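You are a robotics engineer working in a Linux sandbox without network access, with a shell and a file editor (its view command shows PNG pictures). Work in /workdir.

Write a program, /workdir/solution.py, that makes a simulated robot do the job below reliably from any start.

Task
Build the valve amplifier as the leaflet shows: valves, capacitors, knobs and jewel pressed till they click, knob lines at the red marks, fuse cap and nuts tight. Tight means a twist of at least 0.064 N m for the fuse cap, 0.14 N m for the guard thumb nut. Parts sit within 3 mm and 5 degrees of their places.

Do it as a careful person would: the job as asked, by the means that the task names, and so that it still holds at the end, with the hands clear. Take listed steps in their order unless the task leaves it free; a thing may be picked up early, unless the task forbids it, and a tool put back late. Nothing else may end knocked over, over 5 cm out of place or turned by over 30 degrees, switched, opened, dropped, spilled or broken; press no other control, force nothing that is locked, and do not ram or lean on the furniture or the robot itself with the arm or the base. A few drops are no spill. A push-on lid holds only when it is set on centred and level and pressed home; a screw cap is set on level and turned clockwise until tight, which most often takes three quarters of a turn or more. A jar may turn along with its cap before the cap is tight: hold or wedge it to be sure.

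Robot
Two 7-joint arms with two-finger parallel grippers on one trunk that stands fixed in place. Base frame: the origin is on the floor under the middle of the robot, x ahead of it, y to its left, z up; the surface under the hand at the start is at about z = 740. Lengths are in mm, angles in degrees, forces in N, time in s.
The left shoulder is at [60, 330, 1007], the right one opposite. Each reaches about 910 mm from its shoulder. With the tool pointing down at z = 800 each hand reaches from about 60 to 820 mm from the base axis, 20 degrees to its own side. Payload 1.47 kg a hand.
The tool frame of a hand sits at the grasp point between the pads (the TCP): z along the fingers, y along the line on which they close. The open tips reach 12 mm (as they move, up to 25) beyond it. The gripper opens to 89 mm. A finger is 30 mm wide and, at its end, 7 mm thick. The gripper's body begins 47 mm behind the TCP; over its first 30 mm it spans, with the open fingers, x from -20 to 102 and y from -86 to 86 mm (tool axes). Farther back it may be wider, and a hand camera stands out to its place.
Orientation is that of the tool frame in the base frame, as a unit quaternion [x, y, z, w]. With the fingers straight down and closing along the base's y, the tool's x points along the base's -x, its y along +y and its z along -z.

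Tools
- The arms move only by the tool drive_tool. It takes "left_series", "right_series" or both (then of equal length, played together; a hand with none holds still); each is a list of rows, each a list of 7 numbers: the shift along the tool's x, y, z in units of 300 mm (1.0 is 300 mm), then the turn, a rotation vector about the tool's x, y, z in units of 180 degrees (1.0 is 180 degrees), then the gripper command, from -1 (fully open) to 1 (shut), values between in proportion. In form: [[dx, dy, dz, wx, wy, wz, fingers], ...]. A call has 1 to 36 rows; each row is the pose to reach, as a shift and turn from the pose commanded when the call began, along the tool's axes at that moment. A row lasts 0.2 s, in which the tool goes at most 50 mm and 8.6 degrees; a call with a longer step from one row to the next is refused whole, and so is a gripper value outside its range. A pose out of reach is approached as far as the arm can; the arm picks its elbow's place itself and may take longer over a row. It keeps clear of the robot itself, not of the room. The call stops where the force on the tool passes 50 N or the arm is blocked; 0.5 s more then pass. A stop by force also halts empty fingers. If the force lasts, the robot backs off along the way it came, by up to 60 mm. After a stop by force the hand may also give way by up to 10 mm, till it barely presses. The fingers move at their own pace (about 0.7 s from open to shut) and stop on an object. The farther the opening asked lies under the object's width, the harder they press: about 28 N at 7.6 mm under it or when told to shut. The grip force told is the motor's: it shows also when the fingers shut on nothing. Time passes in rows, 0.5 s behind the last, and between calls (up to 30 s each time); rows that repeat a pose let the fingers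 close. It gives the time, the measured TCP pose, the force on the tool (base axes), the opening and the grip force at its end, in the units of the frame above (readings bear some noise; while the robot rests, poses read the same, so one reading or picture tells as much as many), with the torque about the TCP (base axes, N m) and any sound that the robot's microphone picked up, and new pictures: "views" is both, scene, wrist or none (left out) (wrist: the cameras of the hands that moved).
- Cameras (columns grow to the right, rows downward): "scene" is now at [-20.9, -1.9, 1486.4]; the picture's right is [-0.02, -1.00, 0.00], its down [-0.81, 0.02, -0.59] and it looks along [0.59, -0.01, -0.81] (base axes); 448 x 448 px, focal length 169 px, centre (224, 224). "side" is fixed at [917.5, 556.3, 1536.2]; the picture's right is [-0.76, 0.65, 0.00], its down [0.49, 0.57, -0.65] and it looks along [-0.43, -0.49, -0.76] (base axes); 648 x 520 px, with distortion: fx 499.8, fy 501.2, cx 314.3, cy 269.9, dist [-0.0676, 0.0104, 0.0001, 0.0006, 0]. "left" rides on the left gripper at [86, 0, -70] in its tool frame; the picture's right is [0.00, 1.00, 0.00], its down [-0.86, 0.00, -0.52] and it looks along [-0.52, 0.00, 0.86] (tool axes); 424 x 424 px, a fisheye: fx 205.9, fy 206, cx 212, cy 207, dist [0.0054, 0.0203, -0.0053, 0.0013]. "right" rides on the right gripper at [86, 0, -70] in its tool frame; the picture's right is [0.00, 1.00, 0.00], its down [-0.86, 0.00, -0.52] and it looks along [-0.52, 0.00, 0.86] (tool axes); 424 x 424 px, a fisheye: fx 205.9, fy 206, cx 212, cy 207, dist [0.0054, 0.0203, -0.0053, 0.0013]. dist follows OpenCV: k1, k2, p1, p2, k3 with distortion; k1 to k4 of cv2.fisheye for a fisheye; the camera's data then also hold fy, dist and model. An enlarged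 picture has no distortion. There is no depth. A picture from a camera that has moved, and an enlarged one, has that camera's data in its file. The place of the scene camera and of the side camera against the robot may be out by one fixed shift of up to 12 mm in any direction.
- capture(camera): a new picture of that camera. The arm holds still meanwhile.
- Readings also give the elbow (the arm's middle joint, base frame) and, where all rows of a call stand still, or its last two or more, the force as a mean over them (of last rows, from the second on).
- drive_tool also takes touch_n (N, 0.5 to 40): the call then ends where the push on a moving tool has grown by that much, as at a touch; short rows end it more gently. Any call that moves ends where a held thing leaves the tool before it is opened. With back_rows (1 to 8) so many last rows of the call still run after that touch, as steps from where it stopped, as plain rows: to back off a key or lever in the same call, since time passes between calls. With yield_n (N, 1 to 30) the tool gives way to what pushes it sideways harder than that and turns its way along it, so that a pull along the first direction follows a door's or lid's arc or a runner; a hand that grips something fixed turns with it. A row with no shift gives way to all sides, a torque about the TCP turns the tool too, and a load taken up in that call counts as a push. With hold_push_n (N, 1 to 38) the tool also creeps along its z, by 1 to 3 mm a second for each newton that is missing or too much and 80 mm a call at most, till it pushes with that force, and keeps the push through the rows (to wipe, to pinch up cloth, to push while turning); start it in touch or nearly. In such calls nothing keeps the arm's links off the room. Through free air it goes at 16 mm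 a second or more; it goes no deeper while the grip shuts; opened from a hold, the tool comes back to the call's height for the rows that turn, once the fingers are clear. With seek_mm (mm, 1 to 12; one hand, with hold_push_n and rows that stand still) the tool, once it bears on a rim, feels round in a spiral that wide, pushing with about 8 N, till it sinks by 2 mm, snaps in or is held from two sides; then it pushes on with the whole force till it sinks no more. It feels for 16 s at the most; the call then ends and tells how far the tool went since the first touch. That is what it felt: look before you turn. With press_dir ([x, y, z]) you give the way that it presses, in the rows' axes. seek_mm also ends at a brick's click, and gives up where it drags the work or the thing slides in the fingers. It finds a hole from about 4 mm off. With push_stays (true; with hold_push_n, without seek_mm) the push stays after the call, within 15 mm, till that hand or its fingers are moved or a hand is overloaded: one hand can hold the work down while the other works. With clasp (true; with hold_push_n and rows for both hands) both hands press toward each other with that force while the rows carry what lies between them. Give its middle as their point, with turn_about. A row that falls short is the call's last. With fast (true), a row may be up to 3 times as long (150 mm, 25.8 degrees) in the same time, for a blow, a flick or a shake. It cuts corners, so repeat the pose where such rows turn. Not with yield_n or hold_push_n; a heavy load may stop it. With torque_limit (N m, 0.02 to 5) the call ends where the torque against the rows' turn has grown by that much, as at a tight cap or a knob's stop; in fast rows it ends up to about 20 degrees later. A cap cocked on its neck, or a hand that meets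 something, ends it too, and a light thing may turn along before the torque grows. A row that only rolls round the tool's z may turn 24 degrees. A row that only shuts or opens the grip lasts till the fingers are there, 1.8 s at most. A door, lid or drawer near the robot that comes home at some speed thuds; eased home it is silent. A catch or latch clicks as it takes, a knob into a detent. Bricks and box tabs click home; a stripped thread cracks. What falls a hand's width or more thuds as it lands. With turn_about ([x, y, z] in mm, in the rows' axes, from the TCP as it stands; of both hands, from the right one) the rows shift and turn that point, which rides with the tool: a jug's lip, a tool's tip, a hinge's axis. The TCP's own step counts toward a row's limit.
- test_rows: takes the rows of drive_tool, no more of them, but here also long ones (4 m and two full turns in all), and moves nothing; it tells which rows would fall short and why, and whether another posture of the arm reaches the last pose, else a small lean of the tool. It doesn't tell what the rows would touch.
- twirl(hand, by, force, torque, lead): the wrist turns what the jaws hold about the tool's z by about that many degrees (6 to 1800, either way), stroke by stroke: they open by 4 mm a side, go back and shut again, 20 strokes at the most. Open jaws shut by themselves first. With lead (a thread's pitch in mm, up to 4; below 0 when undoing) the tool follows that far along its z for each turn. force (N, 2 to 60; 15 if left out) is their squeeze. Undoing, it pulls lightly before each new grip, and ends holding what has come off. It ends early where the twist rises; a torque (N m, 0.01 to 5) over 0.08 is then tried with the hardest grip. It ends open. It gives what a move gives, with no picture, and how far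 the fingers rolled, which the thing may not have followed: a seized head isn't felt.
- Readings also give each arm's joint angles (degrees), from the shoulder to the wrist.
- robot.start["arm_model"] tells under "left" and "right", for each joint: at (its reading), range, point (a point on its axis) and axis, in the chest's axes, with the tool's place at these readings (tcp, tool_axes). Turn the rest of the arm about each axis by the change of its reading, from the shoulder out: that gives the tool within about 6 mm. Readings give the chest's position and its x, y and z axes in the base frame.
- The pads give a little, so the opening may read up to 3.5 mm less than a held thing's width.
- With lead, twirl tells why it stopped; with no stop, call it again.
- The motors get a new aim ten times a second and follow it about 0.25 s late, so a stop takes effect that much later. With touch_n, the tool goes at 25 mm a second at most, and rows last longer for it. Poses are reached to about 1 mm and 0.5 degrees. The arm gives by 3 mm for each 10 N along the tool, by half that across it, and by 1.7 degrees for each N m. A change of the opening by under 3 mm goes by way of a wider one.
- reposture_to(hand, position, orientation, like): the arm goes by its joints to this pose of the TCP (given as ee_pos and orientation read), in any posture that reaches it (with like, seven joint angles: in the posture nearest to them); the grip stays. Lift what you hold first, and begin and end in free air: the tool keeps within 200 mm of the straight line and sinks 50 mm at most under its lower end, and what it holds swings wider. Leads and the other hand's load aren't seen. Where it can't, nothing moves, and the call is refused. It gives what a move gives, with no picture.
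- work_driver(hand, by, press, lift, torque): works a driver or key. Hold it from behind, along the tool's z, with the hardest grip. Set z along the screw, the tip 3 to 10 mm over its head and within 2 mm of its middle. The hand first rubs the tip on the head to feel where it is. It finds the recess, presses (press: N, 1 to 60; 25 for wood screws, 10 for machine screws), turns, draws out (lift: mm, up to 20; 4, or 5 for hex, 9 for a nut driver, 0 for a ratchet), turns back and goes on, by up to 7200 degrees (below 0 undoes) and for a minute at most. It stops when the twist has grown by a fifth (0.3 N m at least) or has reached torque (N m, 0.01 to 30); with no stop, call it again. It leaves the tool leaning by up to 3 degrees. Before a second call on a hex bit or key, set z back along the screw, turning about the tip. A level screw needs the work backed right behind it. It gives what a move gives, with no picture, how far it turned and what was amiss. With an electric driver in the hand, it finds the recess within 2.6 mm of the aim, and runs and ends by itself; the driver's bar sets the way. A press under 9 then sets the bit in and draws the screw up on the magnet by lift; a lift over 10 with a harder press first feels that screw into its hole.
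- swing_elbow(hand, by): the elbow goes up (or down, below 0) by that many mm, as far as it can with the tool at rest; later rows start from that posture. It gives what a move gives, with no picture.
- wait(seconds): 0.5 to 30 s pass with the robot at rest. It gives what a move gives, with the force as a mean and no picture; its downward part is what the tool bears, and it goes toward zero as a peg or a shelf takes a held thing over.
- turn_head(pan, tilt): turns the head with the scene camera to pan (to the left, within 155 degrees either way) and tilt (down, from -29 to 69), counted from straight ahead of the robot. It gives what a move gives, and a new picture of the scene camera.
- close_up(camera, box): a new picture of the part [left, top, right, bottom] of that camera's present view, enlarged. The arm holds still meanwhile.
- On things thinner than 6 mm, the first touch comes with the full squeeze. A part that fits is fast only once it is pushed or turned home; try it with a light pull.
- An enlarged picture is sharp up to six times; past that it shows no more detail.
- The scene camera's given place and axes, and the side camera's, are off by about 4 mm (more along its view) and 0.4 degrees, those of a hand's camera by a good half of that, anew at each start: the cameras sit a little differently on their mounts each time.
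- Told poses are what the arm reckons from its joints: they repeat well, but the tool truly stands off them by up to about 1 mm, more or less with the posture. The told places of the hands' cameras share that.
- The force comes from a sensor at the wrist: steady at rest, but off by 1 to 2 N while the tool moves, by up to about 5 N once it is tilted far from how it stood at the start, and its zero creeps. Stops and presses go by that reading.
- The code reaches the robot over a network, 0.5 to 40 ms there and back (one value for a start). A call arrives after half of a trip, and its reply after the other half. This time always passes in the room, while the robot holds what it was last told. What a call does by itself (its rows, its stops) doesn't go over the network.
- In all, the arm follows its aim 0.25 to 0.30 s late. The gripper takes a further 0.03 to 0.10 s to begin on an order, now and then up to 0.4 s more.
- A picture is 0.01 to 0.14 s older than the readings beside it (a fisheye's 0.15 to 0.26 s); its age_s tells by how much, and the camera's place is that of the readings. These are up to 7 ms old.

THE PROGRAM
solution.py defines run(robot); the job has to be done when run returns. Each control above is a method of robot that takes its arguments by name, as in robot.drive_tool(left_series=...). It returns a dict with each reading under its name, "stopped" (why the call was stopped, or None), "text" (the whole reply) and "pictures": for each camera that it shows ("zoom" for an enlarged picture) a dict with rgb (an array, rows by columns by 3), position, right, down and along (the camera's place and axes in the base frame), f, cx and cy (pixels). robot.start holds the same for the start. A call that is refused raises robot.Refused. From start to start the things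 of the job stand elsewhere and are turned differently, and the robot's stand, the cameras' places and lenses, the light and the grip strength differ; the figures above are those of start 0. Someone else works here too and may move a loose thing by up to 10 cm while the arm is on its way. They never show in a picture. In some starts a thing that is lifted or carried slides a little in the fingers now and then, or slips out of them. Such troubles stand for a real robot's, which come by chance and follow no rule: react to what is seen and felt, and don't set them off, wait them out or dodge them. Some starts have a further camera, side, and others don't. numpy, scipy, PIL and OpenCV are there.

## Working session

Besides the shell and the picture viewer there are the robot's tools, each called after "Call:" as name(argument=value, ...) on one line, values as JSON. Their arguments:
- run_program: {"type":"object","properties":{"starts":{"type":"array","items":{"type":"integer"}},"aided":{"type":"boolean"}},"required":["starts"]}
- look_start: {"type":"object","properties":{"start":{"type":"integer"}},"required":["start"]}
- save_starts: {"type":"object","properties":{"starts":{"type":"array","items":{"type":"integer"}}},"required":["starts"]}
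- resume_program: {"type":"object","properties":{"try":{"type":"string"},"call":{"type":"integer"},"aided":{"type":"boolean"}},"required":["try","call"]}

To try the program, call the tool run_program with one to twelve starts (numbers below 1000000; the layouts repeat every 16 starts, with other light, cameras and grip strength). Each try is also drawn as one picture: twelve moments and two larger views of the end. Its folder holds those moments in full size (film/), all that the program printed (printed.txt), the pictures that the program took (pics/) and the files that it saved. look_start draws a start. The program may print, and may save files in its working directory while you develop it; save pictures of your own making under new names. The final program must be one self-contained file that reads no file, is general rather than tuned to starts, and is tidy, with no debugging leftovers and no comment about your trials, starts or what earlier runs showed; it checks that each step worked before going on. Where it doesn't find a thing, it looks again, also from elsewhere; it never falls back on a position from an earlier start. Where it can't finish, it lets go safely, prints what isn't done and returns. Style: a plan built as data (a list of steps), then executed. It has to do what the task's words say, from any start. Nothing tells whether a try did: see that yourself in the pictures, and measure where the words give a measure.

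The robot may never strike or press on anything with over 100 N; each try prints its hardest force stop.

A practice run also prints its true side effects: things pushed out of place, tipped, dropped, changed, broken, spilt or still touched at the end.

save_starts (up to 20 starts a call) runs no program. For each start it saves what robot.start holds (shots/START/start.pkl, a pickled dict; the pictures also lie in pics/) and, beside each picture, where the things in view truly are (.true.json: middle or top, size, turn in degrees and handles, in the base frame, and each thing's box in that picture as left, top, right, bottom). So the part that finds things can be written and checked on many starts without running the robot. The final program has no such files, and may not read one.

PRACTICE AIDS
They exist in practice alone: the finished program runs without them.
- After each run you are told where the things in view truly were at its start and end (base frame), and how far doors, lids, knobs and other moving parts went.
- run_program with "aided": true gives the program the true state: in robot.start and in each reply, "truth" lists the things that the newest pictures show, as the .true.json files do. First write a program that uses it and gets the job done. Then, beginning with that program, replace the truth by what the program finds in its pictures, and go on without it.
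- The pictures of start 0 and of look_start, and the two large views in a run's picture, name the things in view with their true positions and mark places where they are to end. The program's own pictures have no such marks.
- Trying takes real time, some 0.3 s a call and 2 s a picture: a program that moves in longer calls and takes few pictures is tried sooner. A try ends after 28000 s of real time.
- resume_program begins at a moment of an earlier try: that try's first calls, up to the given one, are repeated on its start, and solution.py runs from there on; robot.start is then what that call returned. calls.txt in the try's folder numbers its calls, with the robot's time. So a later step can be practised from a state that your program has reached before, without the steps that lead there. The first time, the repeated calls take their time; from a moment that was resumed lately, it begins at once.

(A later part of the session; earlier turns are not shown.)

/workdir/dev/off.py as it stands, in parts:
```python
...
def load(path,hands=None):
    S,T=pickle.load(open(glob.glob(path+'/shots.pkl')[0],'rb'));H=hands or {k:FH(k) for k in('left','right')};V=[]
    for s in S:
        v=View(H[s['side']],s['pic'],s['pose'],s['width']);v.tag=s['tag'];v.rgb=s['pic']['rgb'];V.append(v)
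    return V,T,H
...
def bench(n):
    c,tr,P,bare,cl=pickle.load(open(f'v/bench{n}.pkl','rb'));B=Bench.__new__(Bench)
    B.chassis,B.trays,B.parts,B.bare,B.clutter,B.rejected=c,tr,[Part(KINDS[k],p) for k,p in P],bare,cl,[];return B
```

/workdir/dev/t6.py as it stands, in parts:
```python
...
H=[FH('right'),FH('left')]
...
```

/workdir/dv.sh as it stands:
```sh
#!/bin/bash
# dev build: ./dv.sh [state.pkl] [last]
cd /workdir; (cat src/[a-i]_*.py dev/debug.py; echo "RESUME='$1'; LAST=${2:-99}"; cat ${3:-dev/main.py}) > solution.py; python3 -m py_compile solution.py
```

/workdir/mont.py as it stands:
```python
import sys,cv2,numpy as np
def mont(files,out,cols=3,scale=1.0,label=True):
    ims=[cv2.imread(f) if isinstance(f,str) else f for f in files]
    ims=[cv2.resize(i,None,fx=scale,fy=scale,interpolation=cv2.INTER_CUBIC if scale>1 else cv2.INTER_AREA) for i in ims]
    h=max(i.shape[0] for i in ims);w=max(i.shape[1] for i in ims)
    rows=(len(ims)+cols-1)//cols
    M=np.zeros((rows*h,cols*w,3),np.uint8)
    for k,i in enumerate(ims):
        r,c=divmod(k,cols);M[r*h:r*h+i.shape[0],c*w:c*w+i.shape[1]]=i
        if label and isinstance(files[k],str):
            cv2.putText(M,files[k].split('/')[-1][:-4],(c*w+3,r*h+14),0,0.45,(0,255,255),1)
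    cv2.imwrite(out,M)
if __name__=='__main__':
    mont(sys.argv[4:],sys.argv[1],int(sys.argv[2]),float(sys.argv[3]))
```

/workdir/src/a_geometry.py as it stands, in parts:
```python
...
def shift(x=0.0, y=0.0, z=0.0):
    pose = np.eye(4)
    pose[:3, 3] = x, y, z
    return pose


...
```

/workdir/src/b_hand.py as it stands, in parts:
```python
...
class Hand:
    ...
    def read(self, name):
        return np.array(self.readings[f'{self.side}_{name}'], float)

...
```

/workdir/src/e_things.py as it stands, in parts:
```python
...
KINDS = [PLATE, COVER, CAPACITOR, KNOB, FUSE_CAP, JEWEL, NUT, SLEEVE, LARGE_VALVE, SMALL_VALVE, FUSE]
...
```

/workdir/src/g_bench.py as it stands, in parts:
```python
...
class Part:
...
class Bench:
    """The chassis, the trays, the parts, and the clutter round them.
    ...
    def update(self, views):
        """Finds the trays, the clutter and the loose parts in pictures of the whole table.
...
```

```bash
cd /workdir && cat dev/debug.py dev/main.py dev/off.py dev/t2.py dev/t6.py lg.sh dev/show.py
```

```text
import time, pickle, os, traceback
np.set_printoptions(precision=2, suppress=True, linewidth=250, legacy='1.25')
_N=[0];SH=[];T0=time.time()
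def log(*a):
    with open('log.txt','a') as f: f.write(' '.join(str(x) for x in a)+'\n')
def log_call(h,control,args,r):
    _N[0]+=1;rows=args.get(h.side+'_series')
    o={k:v for k,v in args.items() if not k.endswith('series') and k not in('hand','position','orientation','like')}
    extra=[l for l in r['text'].splitlines() if l.startswith('heard')]
    log(f'   #{_N[0]} {r["clock"]} {h.side[0]} {control[:5]} {len(rows) if rows else ""} {o or ""} p{h.pose[:3,3]} F{h.force} M{h.read("moment")} w{h.width} q={h.read("joint angles")[[2,4,5,6]].round().astype(int)}',(r['stopped'] or '')[:95],*extra)
def log_picture(h,r,pose):
    _N[0]+=1
    s=dict(pic=r['pictures']['zoom'],pose=pose,side=h.side,width=h.width,tag=_N[0],camera=h.camera.copy(),truth=r.get('truth'),load=(KINDS.index(h.load.kind),h.grip.copy()) if h.load else None,
           chassis=B[0].bench.chassis.copy() if B[0].bench else None,parts=[(KINDS.index(p.kind),p.pose.copy(),p.seated) for p in B[0].bench.parts] if B[0].bench else [])
    os.makedirs('shots',exist_ok=True);pickle.dump(s,open(f'shots/{_N[0]:04d}.pkl','wb'));log(f'   #{_N[0]} picture')
def log_after(b,hand,part,step):
    hand.drive([np.eye(4)]);v=hand.picture(part.middle,max(part.kind.shape.size)/2+25)
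    o=f'after support {support(part.kind.shape,part.pose,[v]):.2f}'
    for t in pickle.load(open(f'shots/{_N[0]:04d}.pkl','rb'))['truth'] or []:
        if t['name'].endswith(part.kind.name) and span(t['centre'],part.middle)<15: o+=f' TRUTH {apply(inverse(b.bench.chassis),t["centre"])} foot {t["foot_top_z"][0]-TABLE} tilt {t["tilt"]} yaw {wrap(t["yaw"]-yaw_of(b.bench.chassis)):.0f}'
    log(o)
def save_state(b,k):
    pickle.dump(dict(k=k,n=_N[0],cams=[h.camera for h in b.hands],open=[h.opening for h in b.hands],bench={**b.bench.__dict__,'parts':[(KINDS.index(p.kind),p.pose,p.seated) for p in b.bench.parts],'misses':[]},tray=b.tray_home),open(f'state{k}.pkl','wb'))
    log('STATE',k,'call',_N[0],'wall',round(time.time()-T0))
def load_state(b,path):
    s=pickle.load(open(path,'rb'));_N[0]=s['n']
    for h,c,o in zip(b.hands,s['cams'],s['open']): h.camera,h.opening=c,o
    b.bench=Bench(None);b.bench.stale=False;b.bench.__dict__.update(s['bench']);b.bench.parts=[Part(KINDS[k],p,se) for k,p,se in s['bench']['parts']]
    b.tray_home=s['tray'] if s['tray'] is not None and s['tray'].any() else None;return s['k']
B=[None]
def log_load(b,hand,view):
    part=hand.load
    for t in pickle.load(open(f'shots/{_N[0]:04d}.pkl','rb'))['truth'] or []:
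        if t['name'].endswith(part.kind.name) and np.linalg.norm(t['centre']-part.middle)<30: log('   INHAND err',(np.array(t['centre'])-part.middle)@hand.pose[:3,:3],'tilt',t['tilt'],round(tilt_of(part.pose),1),'yaw',round(wrap(t['yaw']+(90 if part.kind is KNOB else -90)-yaw_of(part.pose)),1) if part.kind.mark else '')
def run(robot):
    b=B[0]=Builder(robot);first=0
    try:
        if RESUME: first=load_state(b,RESUME)
        else:
            b.persist(lambda: True)
        for k,step in enumerate(PLAN):
            if k<first or k>=LAST: continue
            save_state(b,k);b.persist(b.install,step)
        save_state(b,98)
        if LAST>17: b.persist(b.return_tray)
        save_state(b,99)
    except Exception:
        log(traceback.format_exc());print(traceback.format_exc()[-300:])
    b.recover()
    for h in b.hands: b.park(h)
import pickle,glob,numpy as np,cv2,sys,time,os
sys.path.insert(0,'/workdir');os.chdir('/workdir')
from mont import mont
np.set_printoptions(precision=2,suppress=True,linewidth=200)
LOG=[]
def log(*a): LOG.append(' '.join(str(x) for x in a))
for f in sorted(glob.glob('src/[a-h]_*.py')): exec(compile(open(f).read(),f,'exec'))
class FR: start=pickle.load(open('shots/0/start.pkl','rb'))
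def FH(side): return Hand(FR,dict(FR.start),side)
def load(path,hands=None):
    S,T=pickle.load(open(glob.glob(path+'/shots.pkl')[0],'rb'));H=hands or {k:FH(k) for k in('left','right')};V=[]
    for s in S:
        v=View(H[s['side']],s['pic'],s['pose'],s['width']);v.tag=s['tag'];v.rgb=s['pic']['rgb'];V.append(v)
    return V,T,H
def tpose(t): return standing(t['centre'][0],t['centre'][1],t['foot_top_z'][0],t['yaw'])
def draw(v,items,scale=1.5,gain=1.3,crop=None):
    im=cv2.resize(np.clip(v.rgb[:,:,::-1]*gain,0,255).astype(np.uint8),None,fx=scale,fy=scale,interpolation=cv2.INTER_CUBIC)
    for shape,pose in items:
        P=edges_seen(shape,pose,v)[0]
        if not len(P): continue
        U=v.project(P)
        for u,ok in zip(U,v.shows(U)): cv2.circle(im,(int((u[0]+.5)*scale),int((u[1]+.5)*scale)),1,(0,255,0) if ok else (0,0,255),-1)
    if crop:
        u=(v.project(apply(pose,UP*shape.size[2]/2))+.5)*scale;im=cv2.getRectSubPix(im,(crop,crop),tuple(u))
    return im
def calib(V,T,H,tag='chassis'):
    ch=[t for t in T if 'chassis' in t['name']][0];C=[v for v in V if v.tag==tag]
    p=fit(CHASSIS,tpose(ch),C,(20,20,0,0,0,5),(6,6,4,3,2,1.5,1,1),hands=list(H.values()));return p,C
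def bench(n):
    c,tr,P,bare,cl=pickle.load(open(f'v/bench{n}.pkl','rb'));B=Bench.__new__(Bench)
    B.chassis,B.trays,B.parts,B.bare,B.clutter,B.rejected=c,tr,[Part(KINDS[k],p) for k,p in P],bare,cl,[];return B
exec(open('dev/off.py').read())
for n in map(int,sys.argv[1:]):
    V,T,H=load(f'runs/01[12]_start{n}');t0=time.time();LOG.clear()
    B=Bench(fit(CHASSIS,search_flat(CHASSIS,V,0)[0],V,(9,9,0,0,0,3),(12,9,9,6,6,4,3,2,2),hands=list(H.values())),V);o=f'{n} {len(B.parts)}'
    for p,l in zip(B.parts,LOG):
        d=[span(p.middle,t['centre']) for t in T];t=T[np.argmin(d)];s=float(l.split(p.kind.name)[1].split()[0])
        ok=min(d)<9 and t['name'].endswith(p.kind.name) and (t['tilt']<20)==p.upright
        if not ok and not(p.kind in(JEWEL,KNOB) and s>.5) or s<0.4: o+=f' | {p.kind.name} {s} '+('ok' if ok else f'{p.middle.round()} {t["name"] if min(d)<15 else ""}')
        if ok and p.kind.marks and p.upright: o+=f' {wrap(yaw_of(p.pose)-t["yaw"]-(90 if p.kind is KNOB else -90)):.0f}'
        if ok and not p.upright: o+=f' L{bearing(p.pose[:3,2]):.0f}'
    pickle.dump((B.chassis,B.trays,[(KINDS.index(p.kind),p.pose) for p in B.parts],None,B.clutter),open(f'v/bench{n}.pkl','wb'))
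    print(o,f'{time.time()-t0:.0f}s',flush=True)
exec(open('dev/off.py').read())
H=[FH('right'),FH('left')]
for n in map(int,sys.argv[1:]):
    B=bench(n);t0=time.time();o=f'{n}';way=chassis_way(B,H,6)
    if way.any():
        h,tool,w=plan_chassis_drag(B,H,way);room=B.free(within(B.chassis,CHASSIS.size,3));B.chassis=shift(*way)@B.chassis
        gap=room[cell_of(apply(B.chassis,box_points((280,190,0),10)))].min()
        o+=f' pull {way[:2]} {h.side[0]} w{w} lean{180-tilt_of(tool):.0f} gap {gap:.0f} again {chassis_way(B,H,25)}'
    o+='\n    '
    for st in PLAN:
        if not B.loose(st.kind): o+=' MISSING';continue
        p=min(B.loose(st.kind),key=lambda p:p.middle[0]);o+=' '+''.join(w[0] for w in st.kind.name.split())+':'
        if st.kind is PLATE and (way:=tray_way(B,H)).any(): plan_tray_drag(B,H,way);B.move_tray(way);o+=f'[tray {way[:2]}]'
        for k in range(5):
            T=plan_transfer(B,H,p,st)
            if not T:
                q=blocker_of(B,H,p)
                if q: q.pose=plan_transfer(B,H,q).goal;o+=f'(clear {q.kind.name})';continue
                o+=f'FAIL{p.middle[:2].round()}';p.seated=True;p.pose=B.seat(st);break
            lean=180-tilt_of(p.pose@inverse(T.grip))
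            o+=('' if T.hand.sign*p.middle[1]>0 else 'X')+(f'L{lean:.0f}/' if lean>1 else '')+f'{T.cost:.0f}'+('' if T.to_seat else '>')
            p.pose=T.goal
            if T.to_seat: p.seated=True;break
    print(o,f'{time.time()-t0:.0f}s',flush=True)
#!/bin/bash
# compact view of a dev log
for d in "$@"; do echo "== $d"; grep -E '^(drag|TROUBLE|after|Trace|[A-Za-z]*Error|.*Trouble|STATE 99|transfer|room|feel)|crack|thud|pop' $d/log.txt | sed -E 's/^after \[[^]]*\] tilt [0-9.]* support/  after/; s/  +/ /g' | cut -c1-150; done
import sys,pickle,cv2,numpy as np
sys.path.insert(0,'/workdir')
exec(open('/workdir/dev/off.py').read())
def shot(d,n):
    s=pickle.load(open(f'{d}/shots/{int(n):04d}.pkl','rb'));h=FH(s['side']);h.camera=s['camera']
    v=View(h,s['pic'],s['pose'],s['width']);v.rgb=s['pic']['rgb'];v.s=s;return v
if __name__=='__main__':
    d=sys.argv[1];ims=[];plain='-p' in sys.argv
    for n in [a for a in sys.argv[2:] if a!='-p']:
        v=shot(d,n);s=v.s
        items=[] if plain else [(KINDS[k].shape,p) for k,p,se in s['parts'] if not (s['load'] and False)]+([(CHASSIS,s['chassis'])] if s['chassis'] is not None else [])
        if s['load'] and not plain: items.append((KINDS[s['load'][0]].shape,s['pose']@s['load'][1]))
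        im=draw(v,items,scale=1.0);im=cv2.resize(im,(500,500));cv2.putText(im,n,(5,20),0,.7,(255,255,0),2);ims.append(im)
    c=min(len(ims),3);ims+=[0*ims[0]]*(-len(ims)%c)
    cv2.imwrite('v/show.png',np.vstack([np.hstack(ims[i:i+c]) for i in range(0,len(ims),c)]))
```

```bash
cd /workdir && python3 - <<'E'
import re
s=open('dev/off.py').read()
i=s.index('def bench(n):')
s=s[:i]+'''def bench(n):
    c,tr,P,bare,cl=pickle.load(open(f'v/bench{n}.pkl','rb'));B=Bench(c)
    B.trays,B.parts,B.clutter,B.stale=tr,[Part(KINDS[k],p) for k,p in P],cl,False;return B
'''
open('dev/off.py','w').write(s)
s=open('dev/t2.py').read()
s=s.replace("hands=list(H.values())),V);o=","hands=list(H.values())));B.update(V);o=").replace("p.kind.marks","p.kind.mark")
open('dev/t2.py','w').write(s)
s=open('dev/t6.py').read()
s=s.replace("B.move_tray(way);","B.trays[0]=shift(*way)@B.trays[0];p.pose=shift(*way)@p.pose;")
open('dev/t6.py','w').write(s)
E
(timeout 560 python3 dev/t2.py 16 17 18 19 > v/t2a.txt 2>&1 &  timeout 560 python3 dev/t2.py 24 25 26 27 > v/t2b.txt 2>&1; wait); cat v/t2a.txt v/t2b.txt
```

```text
16 17 1 1 -1 -1 0 -2 57s
17 17 1 -0 -0 2 L121 78s
18 17 0 1 -2 -4 0 97s
19 17 -1 1 0 0 5 -0 38s
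24 17 1 0 -2 3 -1 56s
25 17 1 -1 -1 2 4 53s
26 17 1 -1 -10 2 -1 53s
27 17 -0 -0 -1 -0 -2 59s
```

```bash
cd /workdir && ./dv.sh ""
```

```text
(no output)
```

Call:
run_program(starts=[32,33,34,35,36,37], aided=true)

```text
start 32: the program ran to its end; ended at 1967 s after 1861 calls; force stops 0; side effects: va nut on the floor; picture: runs/020_start32/film.png
truly, at the start (base frame, mm): amplifier chassis middle [479.0, -28.0, 815.0], turned 29.0 degrees; guard plate middle [700.0, 285.0, 757.0], turned -90.0 degrees; transformer cover middle [612.0, 360.0, 771.0], turned -90.0 degrees; fuse middle [542.0, 200.0, 762.0], turned -90.0 degrees; spacer sleeve middle [620.0, 260.0, 788.0], turned -90.0 degrees; spacer sleeve middle [620.0, 200.0, 788.0], turned -90.0 degrees; fuse cap middle [420.0, 210.0, 751.0], turned 145.0 degrees; guard thumb nut middle [530.0, 361.0, 753.0], turned -24.0 degrees; guard thumb nut middle [452.0, 350.0, 747.0], turned -78.0 degrees; large valve middle [662.0, -260.0, 782.0], turned -62.0 degrees; small valve middle [589.0, -262.0, 773.0], turned -107.0 degrees; capacitor middle [593.0, -379.0, 773.0], turned 74.0 degrees; pointer knob middle [519.0, -266.0, 755.0], turned -57.0 degrees; large valve middle [812.0, -312.0, 776.0], turned -162.0 degrees; small valve middle [594.0, -336.0, 773.0], turned -32.0 degrees; capacitor middle [750.0, -347.0, 767.0], turned 61.0 degrees
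truly, at the end (base frame, mm): amplifier chassis middle [479.0, -28.0, 815.0], turned 29.0 degrees; guard plate middle [403.0, 495.0, 742.0], turned 26.0 degrees; transformer cover middle [451.0, 24.0, 814.0], turned 29.0 degrees; fuse middle [600.0, -40.0, 805.0], turned -166.0 degrees; spacer sleeve middle [583.0, 16.0, 831.0], turned -85.0 degrees; spacer sleeve middle [387.0, -93.0, 831.0], turned 164.0 degrees; fuse cap middle [600.0, -40.0, 814.0], turned 29.0 degrees; guard thumb nut middle [248.0, 305.0, 753.0], turned -20.0 degrees; guard thumb nut middle [311.0, 313.0, 7.0], turned -133.0 degrees; large valve middle [466.0, -50.0, 826.0], turned 29.0 degrees; small valve middle [429.0, -70.0, 817.0], turned 27.0 degrees; capacitor middle [381.0, -13.0, 818.0], turned -167.0 degrees; pointer knob middle [544.0, -72.0, 800.0], turned 29.0 degrees; large valve middle [504.0, -28.0, 826.0], turned 28.0 degrees; small valve middle [541.0, -9.0, 818.0], turned 28.0 degrees; capacitor middle [518.0, 63.0, 818.0], turned 25.0 degrees
starting over: the large valve does not go home
starting over: the fuse cap is not where it was seen
starting over: the chassis is not found
starting over: the guard plate is out of reach
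starting over: no guard plate is found
starting over: no guard plate is found
starting over: no guard plate is found
starting over: no guard plate is found
starting over: no guard plate is found
starting over: the fingers shut to 0.0 mm instead of 4 mm
recent call last):
  File "solution.py", line 1671, in run
    save_state(b,k);b.persist(b.install,step)
                    ~~~~~~~~~^^^^^^^^^^^^^^^^
  File "solution.py", line 1625, in persist
    raise Defeat('it did not work after many tries')
<run_path>.Defeat: it did not work after many tries

start 33: the program ran to its end; ended at 1772 s after 1167 calls; force stops 0; side effects: none; picture: runs/020_start33/film.png
truly, at the start (base frame, mm): amplifier chassis middle [545.0, 20.0, 815.0], turned -90.0 degrees; guard plate middle [650.0, 335.0, 757.0], turned -90.0 degrees; transformer cover middle [778.0, 318.0, 765.0], turned -94.0 degrees; fuse middle [492.0, 250.0, 762.0], turned -90.0 degrees; spacer sleeve middle [570.0, 310.0, 788.0], turned -90.0 degrees; spacer sleeve middle [570.0, 250.0, 788.0], turned -90.0 degrees; fuse cap middle [533.0, 351.0, 757.0], turned 106.0 degrees; guard thumb nut middle [364.0, 404.0, 747.0], turned -171.0 degrees; guard thumb nut middle [413.0, 363.0, 747.0], turned 151.0 degrees; large valve middle [767.0, -287.0, 776.0], turned 132.0 degrees; small valve middle [565.0, -147.0, 752.0], turned 30.0 degrees; capacitor middle [609.0, -376.0, 773.0], turned 149.0 degrees; pointer knob middle [499.0, -221.0, 755.0], turned -61.0 degrees; large valve middle [641.0, -294.0, 782.0], turned -131.0 degrees; small valve middle [588.0, -326.0, 773.0], turned -117.0 degrees; capacitor middle [665.0, -354.0, 773.0], turned -64.0 degrees
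truly, at the end (base frame, mm): amplifier chassis middle [529.0, 33.0, 815.0], turned -89.0 degrees; guard plate middle [517.0, 32.0, 876.0], turned -90.0 degrees; transformer cover middle [589.0, 33.0, 814.0], turned -89.0 degrees; fuse middle [460.0, -68.0, 805.0], turned -165.0 degrees; spacer sleeve middle [515.0, 144.0, 831.0], turned -153.0 degrees; spacer sleeve middle [519.0, -80.0, 831.0], turned -149.0 degrees; fuse cap middle [460.0, -68.0, 814.0], turned -18.0 degrees; guard thumb nut middle [515.0, 145.0, 885.0], turned -176.0 degrees; guard thumb nut middle [518.0, -79.0, 885.0], turned 87.0 degrees; large valve middle [516.0, 11.0, 826.0], turned -88.0 degrees; small valve middle [515.0, 97.0, 817.0], turned -92.0 degrees; capacitor middle [588.0, 112.0, 818.0], turned 0.0 degrees; pointer knob middle [459.0, -3.0, 800.0], turned -89.0 degrees; large valve middle [515.0, 55.0, 825.0], turned -87.0 degrees; small valve middle [516.0, -31.0, 817.0], turned -91.0 degrees; capacitor middle [590.0, -44.0, 818.0], turned -95.0 degrees

start 34: the program ran to its end; ended at 2240 s after 1528 calls; force stops 0; side effects: none; picture: runs/020_start34/film.png
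truly, at the start (base frame, mm): amplifier chassis middle [629.0, -79.0, 815.0], turned 31.0 degrees; guard plate middle [750.0, 235.0, 757.0], turned -90.0 degrees; transformer cover middle [439.0, 205.0, 765.0], turned -52.0 degrees; fuse middle [592.0, 150.0, 762.0], turned -90.0 degrees; spacer sleeve middle [670.0, 210.0, 788.0], turned -90.0 degrees; spacer sleeve middle [670.0, 150.0, 788.0], turned -90.0 degrees; fuse cap middle [588.0, 259.0, 757.0], turned -69.0 degrees; guard thumb nut middle [692.0, 404.0, 747.0], turned -141.0 degrees; guard thumb nut middle [497.0, 306.0, 747.0], turned 171.0 degrees; large valve middle [758.0, -323.0, 782.0], turned 95.0 degrees; small valve middle [679.0, -291.0, 773.0], turned 110.0 degrees; capacitor middle [641.0, -478.0, 773.0], turned -62.0 degrees; pointer knob middle [587.0, -316.0, 755.0], turned -55.0 degrees; large valve middle [708.0, -355.0, 782.0], turned -107.0 degrees; small valve middle [624.0, -371.0, 773.0], turned 170.0 degrees; capacitor middle [744.0, -446.0, 774.0], turned -85.0 degrees
truly, at the end (base frame, mm): amplifier chassis middle [505.0, -96.0, 815.0], turned 49.0 degrees; guard plate middle [514.0, -105.0, 876.0], turned -131.0 degrees; transformer cover middle [460.0, -57.0, 814.0], turned -131.0 degrees; fuse middle [624.0, -67.0, 805.0], turned -132.0 degrees; spacer sleeve middle [441.0, -189.0, 831.0], turned -176.0 degrees; spacer sleeve middle [589.0, -20.0, 831.0], turned -86.0 degrees; fuse cap middle [624.0, -67.0, 814.0], turned 164.0 degrees; guard thumb nut middle [588.0, -20.0, 885.0], turned 72.0 degrees; guard thumb nut middle [440.0, -189.0, 885.0], turned 151.0 degrees; large valve middle [530.0, -89.0, 825.0], turned 48.0 degrees; small valve middle [556.0, -56.0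, 817.0], turned 49.0 degrees; capacitor middle [409.0, -116.0, 818.0], turned 47.0 degrees; pointer knob middle [581.0, -116.0, 800.0], turned 49.0 degrees; large valve middle [501.0, -122.0, 825.0], turned 50.0 degrees; small valve middle [474.0, -154.0, 817.0], turned 47.0 degrees; capacitor middle [511.0, 2.0, 819.0], turned -111.0 degrees
starting over: the small valve does not go home
starting over: the small valve does not go home
starting over: the small valve does not go home
starting over: the small valve does not go home
starting over: the small valve does not go home
starting over: the small valve does not go home
starting over: the small valve does not go home
starting over: the fuse is not where it was seen

start 35: the program ran to its end; ended at 1821 s after 1756 calls; force stops 0; side effects: none; picture: runs/020_start35/film.png
truly, at the start (base frame, mm): amplifier chassis middle [589.0, -117.0, 815.0], turned 10.0 degrees; guard plate middle [716.0, 208.0, 757.0], turned -86.0 degrees; transformer cover middle [630.0, 255.0, 771.0], turned 15.0 degrees; spacer sleeve middle [639.0, 177.0, 788.0], turned -86.0 degrees; spacer sleeve middle [643.0, 117.0, 788.0], turned -86.0 degrees; fuse cap middle [390.0, 76.0, 751.0], turned -145.0 degrees; guard thumb nut middle [399.0, 345.0, 747.0], turned -90.0 degrees; guard thumb nut middle [428.0, 301.0, 747.0], turned 47.0 degrees; large valve middle [732.0, -273.0, 776.0], turned 72.0 degrees; small valve middle [647.0, -281.0, 767.0], turned 67.0 degrees; capacitor middle [598.0, -497.0, 773.0], turned -11.0 degrees; pointer knob middle [522.0, -345.0, 755.0], turned -24.0 degrees; large valve middle [671.0, -451.0, 782.0], turned 127.0 degrees; small valve middle [583.0, -437.0, 773.0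], turned -91.0 degrees; capacitor middle [779.0, -460.0, 767.0], turned 162.0 degrees; pointer knob middle [523.0, -423.0, 755.0], turned 141.0 degrees
truly, at the end (base frame, mm): amplifier chassis middle [483.0, -101.0, 815.0], turned 22.0 degrees; guard plate middle [421.0, 91.0, 768.0], turned -34.0 degrees; transformer cover middle [461.0, -46.0, 814.0], turned 22.0 degrees; spacer sleeve middle [383.0, -155.0, 831.0], turned 146.0 degrees; spacer sleeve middle [591.0, -71.0, 831.0], turned -32.0 degrees; fuse cap middle [602.0, -129.0, 814.0], turned 124.0 degrees; guard thumb nut middle [399.0, 345.0, 747.0], turned -90.0 degrees; guard thumb nut middle [428.0, 301.0, 747.0], turned 47.0 degrees; large valve middle [507.0, -105.0, 826.0], turned 21.0 degrees; small valve middle [547.0, -90.0, 817.0], turned 21.0 degrees; capacitor middle [388.0, -75.0, 818.0], turned -48.0 degrees; pointer knob middle [476.0, -179.0, 800.0], turned 23.0 degrees; large valve middle [466.0, -121.0, 826.0], turned 21.0 degrees; small valve middle [428.0, -138.0, 817.0], turned 22.0 degrees; capacitor middle [533.0, -17.0, 818.0], turned -176.0 degrees; pointer knob middle [541.0, -153.0, 800.0], turned 21.0 degrees
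starting over: the small valve does not go home
starting over: the chassis is not found
starting over: the guard plate is not where it was seen
starting over: no guard plate is found
starting over: the guard plate is not where it was seen
starting over: no guard plate is found
starting over: the guard plate is not where it was seen
starting over: no guard plate is found
starting over: the guard plate is not where it was seen
starting over: no guard plate is found
starting over: no guard plate is found
starting over: the guard plate is not where it was seen
starting over: no guard plate is found
starting over: the guard plate is not where it was seen
starting over: no guard plate is found
recent call last):
  File "solution.py", line 1671, in run
    save_state(b,k);b.persist(b.install,step)
                    ~~~~~~~~~^^^^^^^^^^^^^^^^
  File "solution.py", line 1625, in persist
    raise Defeat('it did not work after many tries')
<run_path>.Defeat: it did not work after many tries

start 36: the program ran to its end; ended at 1492 s after 1167 calls; force stops 0; side effects: none; picture: runs/020_start36/film.png
truly, at the start (base frame, mm): amplifier chassis middle [557.0, -19.0, 815.0], turned -26.0 degrees; guard plate middle [800.0, 285.0, 757.0], turned -90.0 degrees; transformer cover middle [712.0, 360.0, 771.0], turned -90.0 degrees; fuse middle [642.0, 200.0, 762.0], turned -90.0 degrees; spacer sleeve middle [720.0, 260.0, 788.0], turned -90.0 degrees; spacer sleeve middle [720.0, 200.0, 788.0], turned -90.0 degrees; fuse cap middle [540.0, 260.0, 751.0], turned -19.0 degrees; guard thumb nut middle [589.0, 497.0, 747.0], turned 76.0 degrees; guard thumb nut middle [449.0, 384.0, 747.0], turned 41.0 degrees; large valve middle [794.0, -95.0, 776.0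], turned -137.0 degrees; small valve middle [688.0, -242.0, 773.0], turned -71.0 degrees; capacitor middle [725.0, -410.0, 774.0], turned -87.0 degrees; pointer knob middle [645.0, -270.0, 755.0], turned -57.0 degrees; large valve middle [937.0, -311.0, 776.0], turned 4.0 degrees; small valve middle [720.0, -339.0, 773.0], turned -32.0 degrees; capacitor middle [896.0, -407.0, 767.0], turned -25.0 degrees
truly, at the end (base frame, mm): amplifier chassis middle [519.0, -1.0, 815.0], turned -19.0 degrees; guard plate middle [800.0, 285.0, 757.0], turned -90.0 degrees; transformer cover middle [538.0, 56.0, 814.0], turned -18.0 degrees; fuse middle [642.0, 200.0, 762.0], turned -90.0 degrees; spacer sleeve middle [720.0, 260.0, 788.0], turned -90.0 degrees; spacer sleeve middle [720.0, 200.0, 788.0], turned -90.0 degrees; fuse cap middle [540.0, 260.0, 751.0], turned -19.0 degrees; guard thumb nut middle [589.0, 497.0, 747.0], turned 76.0 degrees; guard thumb nut middle [449.0, 384.0, 747.0], turned 41.0 degrees; large valve middle [494.0, -6.0, 826.0], turned -18.0 degrees; small valve middle [456.0, 6.0, 817.0], turned -20.0 degrees; capacitor middle [464.0, 81.0, 818.0], turned -151.0 degrees; pointer knob middle [645.0, -270.0, 755.0], turned -57.0 degrees; large valve middle [535.0, -21.0, 825.0], turned -22.0 degrees; small valve middle [583.0, 372.0, 752.0], turned 164.0 degrees; capacitor middle [612.0, 31.0, 818.0], turned -59.0 degrees
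starting over: the small valve does not go home
starting over: the small valve does not go home
starting over: the small valve is not where it was seen
starting over: the small valve slipped out of the fingers
starting over: the small valve does not go home
starting over: the small valve does not go home
starting over: the small valve does not go home
starting over: the small valve slipped out of the fingers
starting over: the small valve slipped out of the fingers
starting over: the small valve is out of reach
starting over: the small valve is out of reach
recent call last):
  File "solution.py", line 1671, in run
    save_state(b,k);b.persist(b.install,step)
                    ~~~~~~~~~^^^^^^^^^^^^^^^^
  File "solution.py", line 1625, in persist
    raise Defeat('it did not work after many tries')
<run_path>.Defeat: it did not work after many tries

start 37: the program ran to its end; ended at 1892 s after 1403 calls; force stops 0; side effects: none; picture: runs/020_start37/film.png
truly, at the start (base frame, mm): amplifier chassis middle [697.0, -74.0, 815.0], turned 8.0 degrees; guard plate middle [821.0, 241.0, 757.0], turned -88.0 degrees; transformer cover middle [729.0, 328.0, 771.0], turned 71.0 degrees; fuse middle [666.0, 149.0, 762.0], turned -88.0 degrees; spacer sleeve middle [742.0, 212.0, 788.0], turned -88.0 degrees; spacer sleeve middle [744.0, 152.0, 788.0], turned -88.0 degrees; fuse cap middle [708.0, 249.0, 757.0], turned -107.0 degrees; guard thumb nut middle [633.0, 362.0, 753.0], turned 6.0 degrees; guard thumb nut middle [572.0, 260.0, 747.0], turned 22.0 degrees; large valve middle [862.0, -288.0, 776.0], turned -1.0 degrees; small valve middle [717.0, -247.0, 767.0], turned -34.0 degrees; capacitor middle [686.0, -422.0, 773.0], turned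 -137.0 degrees; pointer knob middle [662.0, -284.0, 755.0], turned 85.0 degrees; large valve middle [889.0, -382.0, 776.0], turned -56.0 degrees; small valve middle [709.0, -375.0, 773.0], turned -35.0 degrees; capacitor middle [814.0, -462.0, 773.0], turned 120.0 degrees
truly, at the end (base frame, mm): amplifier chassis middle [531.0, -51.0, 815.0], turned 23.0 degrees; guard plate middle [536.0, -62.0, 876.0], turned 23.0 degrees; transformer cover middle [507.0, 4.0, 814.0], turned 23.0 degrees; fuse middle [651.0, -76.0, 805.0], turned -140.0 degrees; spacer sleeve middle [433.0, -106.0, 831.0], turned 145.0 degrees; spacer sleeve middle [639.0, -18.0, 831.0], turned -65.0 degrees; fuse cap middle [650.0, -76.0, 814.0], turned -133.0 degrees; guard thumb nut middle [639.0, -18.0, 885.0], turned 2.0 degrees; guard thumb nut middle [433.0, -106.0, 885.0], turned 16.0 degrees; large valve middle [516.0, -72.0, 825.0], turned 25.0 degrees; small valve middle [595.0, -38.0, 817.0], turned 24.0 degrees; capacitor middle [436.0, -26.0, 819.0], turned -153.0 degrees; pointer knob middle [591.0, -101.0, 800.0], turned 23.0 degrees; large valve middle [556.0, -53.0, 826.0], turned 23.0 degrees; small valve middle [477.0, -88.0, 817.0], turned 24.0 degrees; capacitor middle [579.0, 35.0, 818.0], turned 144.0 degrees
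starting over: the fuse is not where it was seen
starting over: the fuse cap is not where it was seen
starting over: the fuse cap is not where it was seen
```

```bash
cd /workdir
./lg.sh runs/020_start32 | head -120
```

```text
== runs/020_start32
transfer capacitor right True 3.5 lean 0 0 [381.66 -13.31 790. ]
feel (1, 0) -1.47 [-1. 0.1 4.3]
feel (1, 1) -1.67 [-2.8 -0.7 5.7]
feel (0, 1) -1.67 [-2.8 -0.5 5.4]
after support 0.47 TRUTH [-78.3 60.14 78. ] foot 50.0 tilt 1 yaw 164
transfer capacitor right True 3.9 lean 0 0 [517.52 63.11 790. ]
after support 0.55 TRUTH [78.15 59.15 78. ] foot 50.0 tilt 0 yaw -4
transfer transformer cover left True 5.8 lean 0 0 [449.31 24.73 789. ]
after support 0.42 TRUTH [ 0.46 59.13 74. ] foot 49.0 tilt 0 yaw -0
transfer small valve right True 5.5 lean 0 0 [429.36 -69.52 789. ]
after support 0.43 TRUTH [-63.73 -14.54 77. ] foot 49.0 tilt 1 yaw -2
transfer large valve right True 5.6 lean 0 0 [465.23 -48.49 789. ]
TROUBLE the large valve does not go home
transfer large valve right True 5.4 lean 0 0 [465.11 -48.62 789. ]
after support 0.42 TRUTH [-22.35 -14.52 86. ] foot 50.0 tilt 1 yaw -0
transfer large valve right True 16.3 lean 10 10 [503.52 -27.22 789. ]
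after support 0.29 TRUTH [ 22. -14.08 86. ] foot 50.0 tilt 0 yaw -1
transfer small valve right True 7.1 lean 0 0 [540.69 -6.76 789. ]
after support 0.23 TRUTH [ 63.34 -14.31 78. ] foot 50.0 tilt 1 yaw -1
transfer fuse left True 3.4 lean 0 0 [600.12 -39.81 789. ]
after support 0.51 TRUTH [ 99.22 -70.81 65. ] foot 49.0 tilt 0 yaw 165
transfer fuse cap left True 4.3 lean 0 0 [600.28 -39.91 803. ]
TROUBLE the fuse cap is not where it was seen
transfer fuse cap left True 4.3 lean 0 0 [600.51 -40.36 803. ]
room 20 90
after support 0.59 TRUTH [ 99.88 -69.58 74. ] foot 63.0 tilt 0 yaw -1
transfer jewel right True 5.0 lean 0 0 [ 425.67 -137.77 789. ]
after support 0.72
transfer knob right True 4.8 lean 0 0 [ 482.18 -105.46 792. ]
after support 0.37
transfer knob right True 5.3 lean 0 0 [543.06 -71.11 792. ]
after support 0.26 TRUTH [ 35.38 -71.75 60. ] foot 51.0 tilt 0 yaw -0
transfer sleeve left True 4.9 lean 0 0 [386.17 -91.49 789. ]
after support 0.38 TRUTH [-112.62 -11.63 91. ] foot 49.0 tilt 0 yaw 135
transfer sleeve left True 4.9 lean 0 0 [583.28 16.21 789. ]
after support 0.53 TRUTH [111.91 -11.75 91. ] foot 49.0 tilt 0 yaw -114
transfer guard plate left True 3.7 lean 0 0 [485.43 -38.81 874. ]
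TROUBLE the chassis is not found
TROUBLE the guard plate is out of reach
drag left [501.94 265.43 770.65] 4 [-50 -10 0]
TROUBLE no guard plate is found
drag left [460.05 255.54 770.65] 4 [-50 -10 0]
TROUBLE no guard plate is found
TROUBLE no guard plate is found
TROUBLE no guard plate is found
drag left [417.46 245.07 770.65] 4 [-50 -10 0]
drag left [368.97 236.03 770.65] 4 [-50 -10 0]
TROUBLE no guard plate is found
drag left [318.77 227.12 770.65] 4 [-50 -10 0]
drag left [268.84 216.68 770.65] 4 [-50 -10 0]
 #1770 1874.1 l drive 11 p[219.7 206.5 771.4] F[0.7 0.1 1.1] M[ 0.02 -0.01 0.04] w4.0 q=[-36 -37 32 -26] heard: thud, thud
drag right [ 432.66 -367.85 770.65] 4 [-50 -10 0]
TROUBLE the fingers shut to 0.0 mm instead of 4 mm
Traceback (most recent call last):
```

```bash
cd /workdir && for s in 33 34 37; do echo == $s; grep -E '^(after|TROUBLE|STATE 99|drag)' runs/020_start$s/log.txt | cut -c1-140; done
```

```text
== 33
drag left [605.05  19.92 825.59] 66 [-20  20   0]
after support 0.60 TRUTH [-78.1   60.19  78.  ] foot 50.0 tilt 1 yaw 89
after support 0.54 TRUTH [77.05 59.65 78.  ] foot 50.0 tilt 0 yaw -6
after support 0.50 TRUTH [ 0.7  60.96 74.  ] foot 49.0 tilt 0 yaw 0
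after support 0.27 TRUTH [-64.63 -12.81  77.  ] foot 50.0 tilt 0 yaw -4
after support 0.40 TRUTH [-23.1  -13.48  85.  ] foot 49.0 tilt 1 yaw 2
after support 0.39 TRUTH [ 21.88 -13.36  86.  ] foot 50.0 tilt 1 yaw 1
after support 0.32 TRUTH [ 63.18 -12.96  77.  ] foot 49.0 tilt 1 yaw -2
after support 0.29 TRUTH [100.92 -69.79  65.  ] foot 49.0 tilt 0 yaw -75
after support 0.56 TRUTH [ 99.85 -70.79  74.  ] foot 63.0 tilt 0 yaw 71
after support 0.68
after support 0.39
after support 0.42 TRUTH [ 34.35 -70.19  60.  ] foot 51.0 tilt 0 yaw 0
after support 0.45 TRUTH [-111.43  -12.46   91.  ] foot 49.0 tilt 0 yaw -64
after support 0.50 TRUTH [112.74 -12.21  91.  ] foot 49.0 tilt 0 yaw -60
after support 0.48 TRUTH [  0.55 -11.87 136.  ] foot 134.0 tilt 0 yaw -1
after support 0.61 TRUTH [-112.5   -12.44  145.  ] foot 138.0 tilt 0 yaw -87
after support 0.53 TRUTH [111.88 -12.81 145.  ] foot 138.0 tilt 0 yaw 176
STATE 99 call 1164 wall 2219
== 34
drag left [597.74 -27.57 825.59] 66 [-150  -30    0]
after support 0.54 TRUTH [-77.32  59.07  78.  ] foot 50.0 tilt 0 yaw -2
after support 0.51 TRUTH [78.49 59.98 79.  ] foot 51.0 tilt 0 yaw -160
after support 0.46 TRUTH [ 0.12 59.84 74.  ] foot 49.0 tilt 0 yaw -180
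after support 0.31 TRUTH [-63.28 -15.07  77.  ] foot 49.0 tilt 0 yaw -2
after support 0.43 TRUTH [-21.46 -14.26  85.  ] foot 49.0 tilt 0 yaw 1
after support 0.47 TRUTH [ 22.55 -14.18  85.  ] foot 49.0 tilt 1 yaw -1
TROUBLE the small valve does not go home
TROUBLE the small valve does not go home
TROUBLE the small valve does not go home
TROUBLE the small valve does not go home
TROUBLE the small valve does not go home
TROUBLE the small valve does not go home
TROUBLE the small valve does not go home
after support 0.34 TRUTH [ 63.71 -14.26  77.  ] foot 50.0 tilt 1 yaw 0
TROUBLE the fuse is not where it was seen
after support 0.15 TRUTH [101.07 -70.37  65.  ] foot 49.0 tilt 0 yaw -180
after support 0.65 TRUTH [100.53 -70.43  74.  ] foot 63.0 tilt 0 yaw 114
after support 0.77
after support 0.34
after support 0.39 TRUTH [ 35.93 -70.72  60.  ] foot 51.0 tilt 0 yaw 0
after support 0.46 TRUTH [-112.64  -12.24   91.  ] foot 49.0 tilt 0 yaw 135
after support 0.34 TRUTH [112.92 -12.99  91.  ] foot 49.0 tilt 0 yaw -135
after support 0.44 TRUTH [ -0.25 -12.93 136.  ] foot 134.0 tilt 0 yaw -180
after support 0.61 TRUTH [-113.03  -12.02  145.  ] foot 138.0 tilt 0 yaw 101
after support 0.55 TRUTH [112.94 -12.33 145.  ] foot 138.0 tilt 0 yaw 23
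STATE 99 call 1525 wall 2667
== 37
drag right [687.64 -14.57 825.59] 66 [-190   30    0]
after support 0.48 TRUTH [-77.57  60.17  79.  ] foot 51.0 tilt 0 yaw -176
after support 0.45 TRUTH [78.46 59.91 78.  ] foot 50.0 tilt 1 yaw 121
after support 0.33 TRUTH [-0.65 60.24 74.  ] foot 49.0 tilt 0 yaw -0
after support 0.38 TRUTH [-64.67 -13.05  77.  ] foot 49.0 tilt 0 yaw 1
after support 0.44 TRUTH [-22.69 -14.16  85.  ] foot 49.0 tilt 1 yaw 3
after support 0.37 TRUTH [ 22.22 -13.29  86.  ] foot 50.0 tilt 1 yaw -0
after support 0.32 TRUTH [ 64.2  -14.24  77.  ] foot 49.0 tilt 1 yaw 1
TROUBLE the fuse is not where it was seen
after support 0.33 TRUTH [ 99.98 -70.46  65.  ] foot 49.0 tilt 0 yaw -162
TROUBLE the fuse cap is not where it was seen
TROUBLE the fuse cap is not where it was seen
after support 0.63 TRUTH [ 99.28 -70.2   74.  ] foot 63.0 tilt 0 yaw -156
after support 0.75
after support 0.40
after support 0.33 TRUTH [ 35.03 -70.84  60.  ] foot 51.0 tilt 0 yaw -0
after support 0.57 TRUTH [-112.09  -11.58   91.  ] foot 49.0 tilt 0 yaw 122
after support 0.42 TRUTH [112.71 -11.16  91.  ] foot 49.0 tilt 0 yaw -88
drag left [622.77 232.51 770.65] 4 [-60   0   0]
after support 0.35 TRUTH [  0.69 -12.96 136.  ] foot 134.0 tilt 0 yaw -0
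after support 0.72 TRUTH [-111.51  -11.95  145.  ] foot 138.0 tilt 0 yaw -7
after support 0.45 TRUTH [112.51 -11.31 145.  ] foot 138.0 tilt 0 yaw -21
drag left [570.51 232.75 770.65] 4 [52.23  0.48 -0.  ]
STATE 99 call 1401 wall 2127
```

```bash
cd /workdir && f=runs/020_start34/log.txt; a=$(grep -n 'STATE 6 ' $f | cut -d: -f1); b=$(grep -n 'STATE 7 ' $f | cut -d: -f1); sed -n "${a},${b}p" $f | grep -E '^(confirm|transfer|load|   INHAND|chassis|aligned|entered|feel|TROUBLE|seated|after)' | cut -c1-160
```

```text
confirm small valve [-0.06  0.41 -0.01] support 0.58 [ 676.01 -291.31  746.04]
confirm small valve [ 0.19 -0.32 -0.04] support 0.61 [ 676.2  -291.63  746.  ]
transfer small valve right True 7.4 lean 0 0 [555.7  -56.41 789.  ]
confirm last small valve [ 0.01 -0.04 -0.04] -1.0 support 0.68
chassis [-0.06 -0.16 -0.  ] 0.01 support 0.88
load [  0.15   0.1  -12.13] [ 0.08 -0.19  0.  ] support [0.26, 0.19, 0.41]
   INHAND err [  1.46   1.68 -11.26] tilt 0 0.3 yaw 0.2
chassis [-0.01 -0.09  0.  ] 0.06 support 0.8
aligned [-0.37 -0.06  0.44] [ 0.02 -0.27 -0.02]
entered [ 0.33 -0.16 -5.06]
TROUBLE the small valve does not go home
load [-3.01 -3.42  6.03] [-4.11  3.55 -0.01] support [0.17, 0.47, 0.18, 0.17]
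   INHAND err [ 3.56  1.35 -5.74] tilt 0 5.2 yaw -0.3
confirm small valve [ 3.22  3.19 -0.01] support 0.68 [376.05  36.67 739.99]
confirm small valve [-0.04 -0.06 -0.03] support 0.74 [376.01  36.61 739.96]
transfer small valve left True 7.0 lean 0 0 [555.58 -56.6  789.  ]
confirm last small valve [ 0.01  0.18 -0.08] -0.2 support 0.6
chassis [ 0.2   0.35 -0.  ] -0.02 support 0.87
load [  0.16   0.04 -14.39] [ 0.05 -0.13  0.  ] support [0.19, 0.22, 0.41]
   INHAND err [  1.17   1.37 -14.32] tilt 0 0.1 yaw 1.0
chassis [ 0.27 -0.1   0.  ] 0.04 support 0.77
aligned [0.43 0.36 0.1 ] [ 0.38 -0.02  0.2 ]
entered [ 0.21  0.34 -3.9 ]
TROUBLE the small valve does not go home
load [-0.74  0.32 -4.15] [0.64 1.32 0.  ] support [0.2, 0.21, 0.25, 0.24]
   INHAND err [  1.53   1.51 -17.68] tilt 1 1.5 yaw 0.9
confirm small valve [ 0.05 -0.65 -0.01] support 0.72 [462.21 134.03 739.99]
confirm small valve [ 0.33 -0.06  0.  ] support 0.73 [462.54 133.97 739.99]
transfer small valve right True 6.8 lean 0 0 [556.04 -56.32 789.  ]
confirm last small valve [-0.11  0.09  0.01] 0.4 support 0.67
chassis [-0.25 -0.2  -0.  ] -0.06 support 0.88
load [  0.21   0.08 -12.28] [ 0.09 -0.23  0.  ] support [0.16, 0.25, 0.42]
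   INHAND err [  1.04   1.13 -10.99] tilt 0 0.5 yaw 2.2
chassis [-0.04 -0.02  0.  ] 0.02 support 0.78
aligned [-0.54 -0.4   0.31] [ 0.12 -0.01  0.06]
entered [-0.05  0.63 -3.99]
TROUBLE the small valve does not go home
load [-0.43 -0.48 -0.57] [-1.01  0.87 -0.  ] support [0.18, 0.16, 0.16, 0.16]
   INHAND err [  1.7    1.94 -11.4 ] tilt 1 1.3 yaw 1.8
confirm small valve [-0.15 -0.35 -0.01] support 0.69 [372.06  33.04 739.99]
confirm small valve [ 0.01 -0.17 -0.03] support 0.75 [372.07  32.87 739.96]
transfer small valve left True 7.0 lean 0 0 [555.77 -56.57 789.  ]
confirm last small valve [ 0.03  0.19 -0.08] -0.1 support 0.6
chassis [ 0.24  0.26 -0.  ] 0.02 support 0.87
load [ -0.     0.08 -13.64] [ 0.01  0.01 -0.  ] support [0.2, 0.18, 0.37]
   INHAND err [  1.53   1.89 -12.77] tilt 0 0.2 yaw 1.2
chassis [0.05 0.04 0.  ] 0.03 support 0.79
aligned [-0.14  0.47  0.34] [-0.2   0.13 -0.09]
entered [-0.44  1.07 -4.56]
TROUBLE the small valve does not go home
load [ 1.51 -0.81 -4.93] [-1.07 -2.18 -0.  ] support [0.18, 0.15, 0.21, 0.19]
   INHAND err [  1.13   2.06 -17.54] tilt 1 2.2 yaw 1.2
confirm small valve [-1.05  0.12 -0.01] support 0.7 [461.26 134.81 739.99]
confirm small valve [-0.03  0.05 -0.02] support 0.75 [461.22 134.86 739.97]
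transfer small valve right True 6.8 lean 0 0 [556.03 -56.23 789.  ]
confirm last small valve [-0.13 -0.09 -0.01] -0.5 support 0.62
chassis [-0.05  0.12 -0.  ] -0.08 support 0.87
load [  0.21   0.03 -11.48] [ 0.08 -0.22  0.  ] support [0.22, 0.21, 0.43]
   INHAND err [  1.55   1.65 -10.71] tilt 0 0.4 yaw -0.1
chassis [-0.37 -0.46  0.  ] 0.03 support 0.78
aligned [ 0.12 -0.2  -0.02] [-0.    0.17 -0.24]
entered [ 0.22 -0.23 -4.52]
TROUBLE the small valve does not go home
load [-3.22 -3.54  5.54] [-4.4   3.84 -0.02] support [0.18, 0.46, 0.18, 0.17]
   INHAND err [ 3.35  1.55 -5.53] tilt 0 5.8 yaw -0.3
confirm small valve [ 2.63  2.96 -0.01] support 0.67 [374.98  35.82 739.99]
confirm small valve [ 0.21  0.06 -0.01] support 0.72 [375.18  35.88 739.98]
transfer small valve left True 6.9 lean 0 0 [555.65 -56.62 789.  ]
confirm last small valve [ 0.12  0.27 -0.08] -0.0 support 0.54
chassis [ 0.38  0.5  -0.  ] 0.03 support 0.87
load [  0.18   0.11 -14.09] [ 0.07 -0.2   0.  ] support [0.21, 0.2, 0.43]
   INHAND err [  1.66   2.25 -13.6 ] tilt 0 0.1 yaw 0.3
chassis [-0.13 -0.03 -0.  ] 0.05 support 0.81
aligned [ 0.32  0.08 -0.08] [ 0.08 -0.09 -0.09]
entered [ 0.02 -0.22 -4.68]
TROUBLE the small valve does not go home
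load [-0.18  0.19  0.27] [-0.4  -0.87  0.  ] support [0.2, 0.18, 0.21, 0.17]
   INHAND err [  2.9    1.82 -13.04] tilt 1 0.9 yaw 0.6
confirm small valve [ 0.92 -0.82 -0.01] support 0.71 [463.84 133.43 739.99]
confirm small valve [ 0.13 -0.16  0.  ] support 0.75 [463.97 133.27 739.99]
transfer small valve right True 6.8 lean 0 0 [555.85 -56.08 789.  ]
confirm last small valve [-0.22 -0.09 -0.01] -0.8 support 0.58
chassis [-0.39 -0.18 -0.  ] -0.09 support 0.87
load [  0.15   0.04 -13.45] [ 0.04 -0.12 -0.  ] support [0.21, 0.25, 0.41]
   INHAND err [  1.13   0.96 -12.37] tilt 0 0.3 yaw 2.1
chassis [ 0.14 -0.24 -0.  ] 0.05 support 0.79
aligned [0.1  0.37 0.84] [ 0.09 -0.12 -0.31]
entered [-0.1   0.13 -4.66]
TROUBLE the small valve does not go home
load [0.11 0.14 0.07] [ 0.43 -0.36  0.  ] support [0.21, 0.17, 0.18, 0.18]
   INHAND err [  1.9    1.79 -12.71] tilt 0 0.6 yaw 2.6
confirm small valve [-0.1  -0.06 -0.01] support 0.69 [372.    33.08 739.99]
confirm small valve [-0.11 -0.2  -0.03] support 0.77 [371.89  32.88 739.96]
transfer small valve right True 6.9 lean 0 0 [555.63 -56.54 789.  ]
confirm last small valve [ 0.03 -0.04 -0.05] 0.1 support 0.72
chassis [ 0.13  0.07 -0.  ] -0.07 support 0.85
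load [-0.01 -0.37 -0.05] [-0.52  0.09  0.  ] support [0.5, 0.46, 0.42]
   INHAND err [-0.04  2.19  1.16] tilt 0 0.6 yaw -0.0
chassis [-0.34  0.28  0.  ] -0.05 support 0.66
aligned [-0.01  0.16  0.16] [-0.05  0.15 -0.12]
entered [-0.14 -0.44  0.56]
seated [-0.14 -0.44  0.56] [ 0.08 -0.19 -0.28] ['heard: snap']
after support 0.34 TRUTH [ 63.71 -14.26  77.  ] foot 50.0 tilt 1 yaw 0
```

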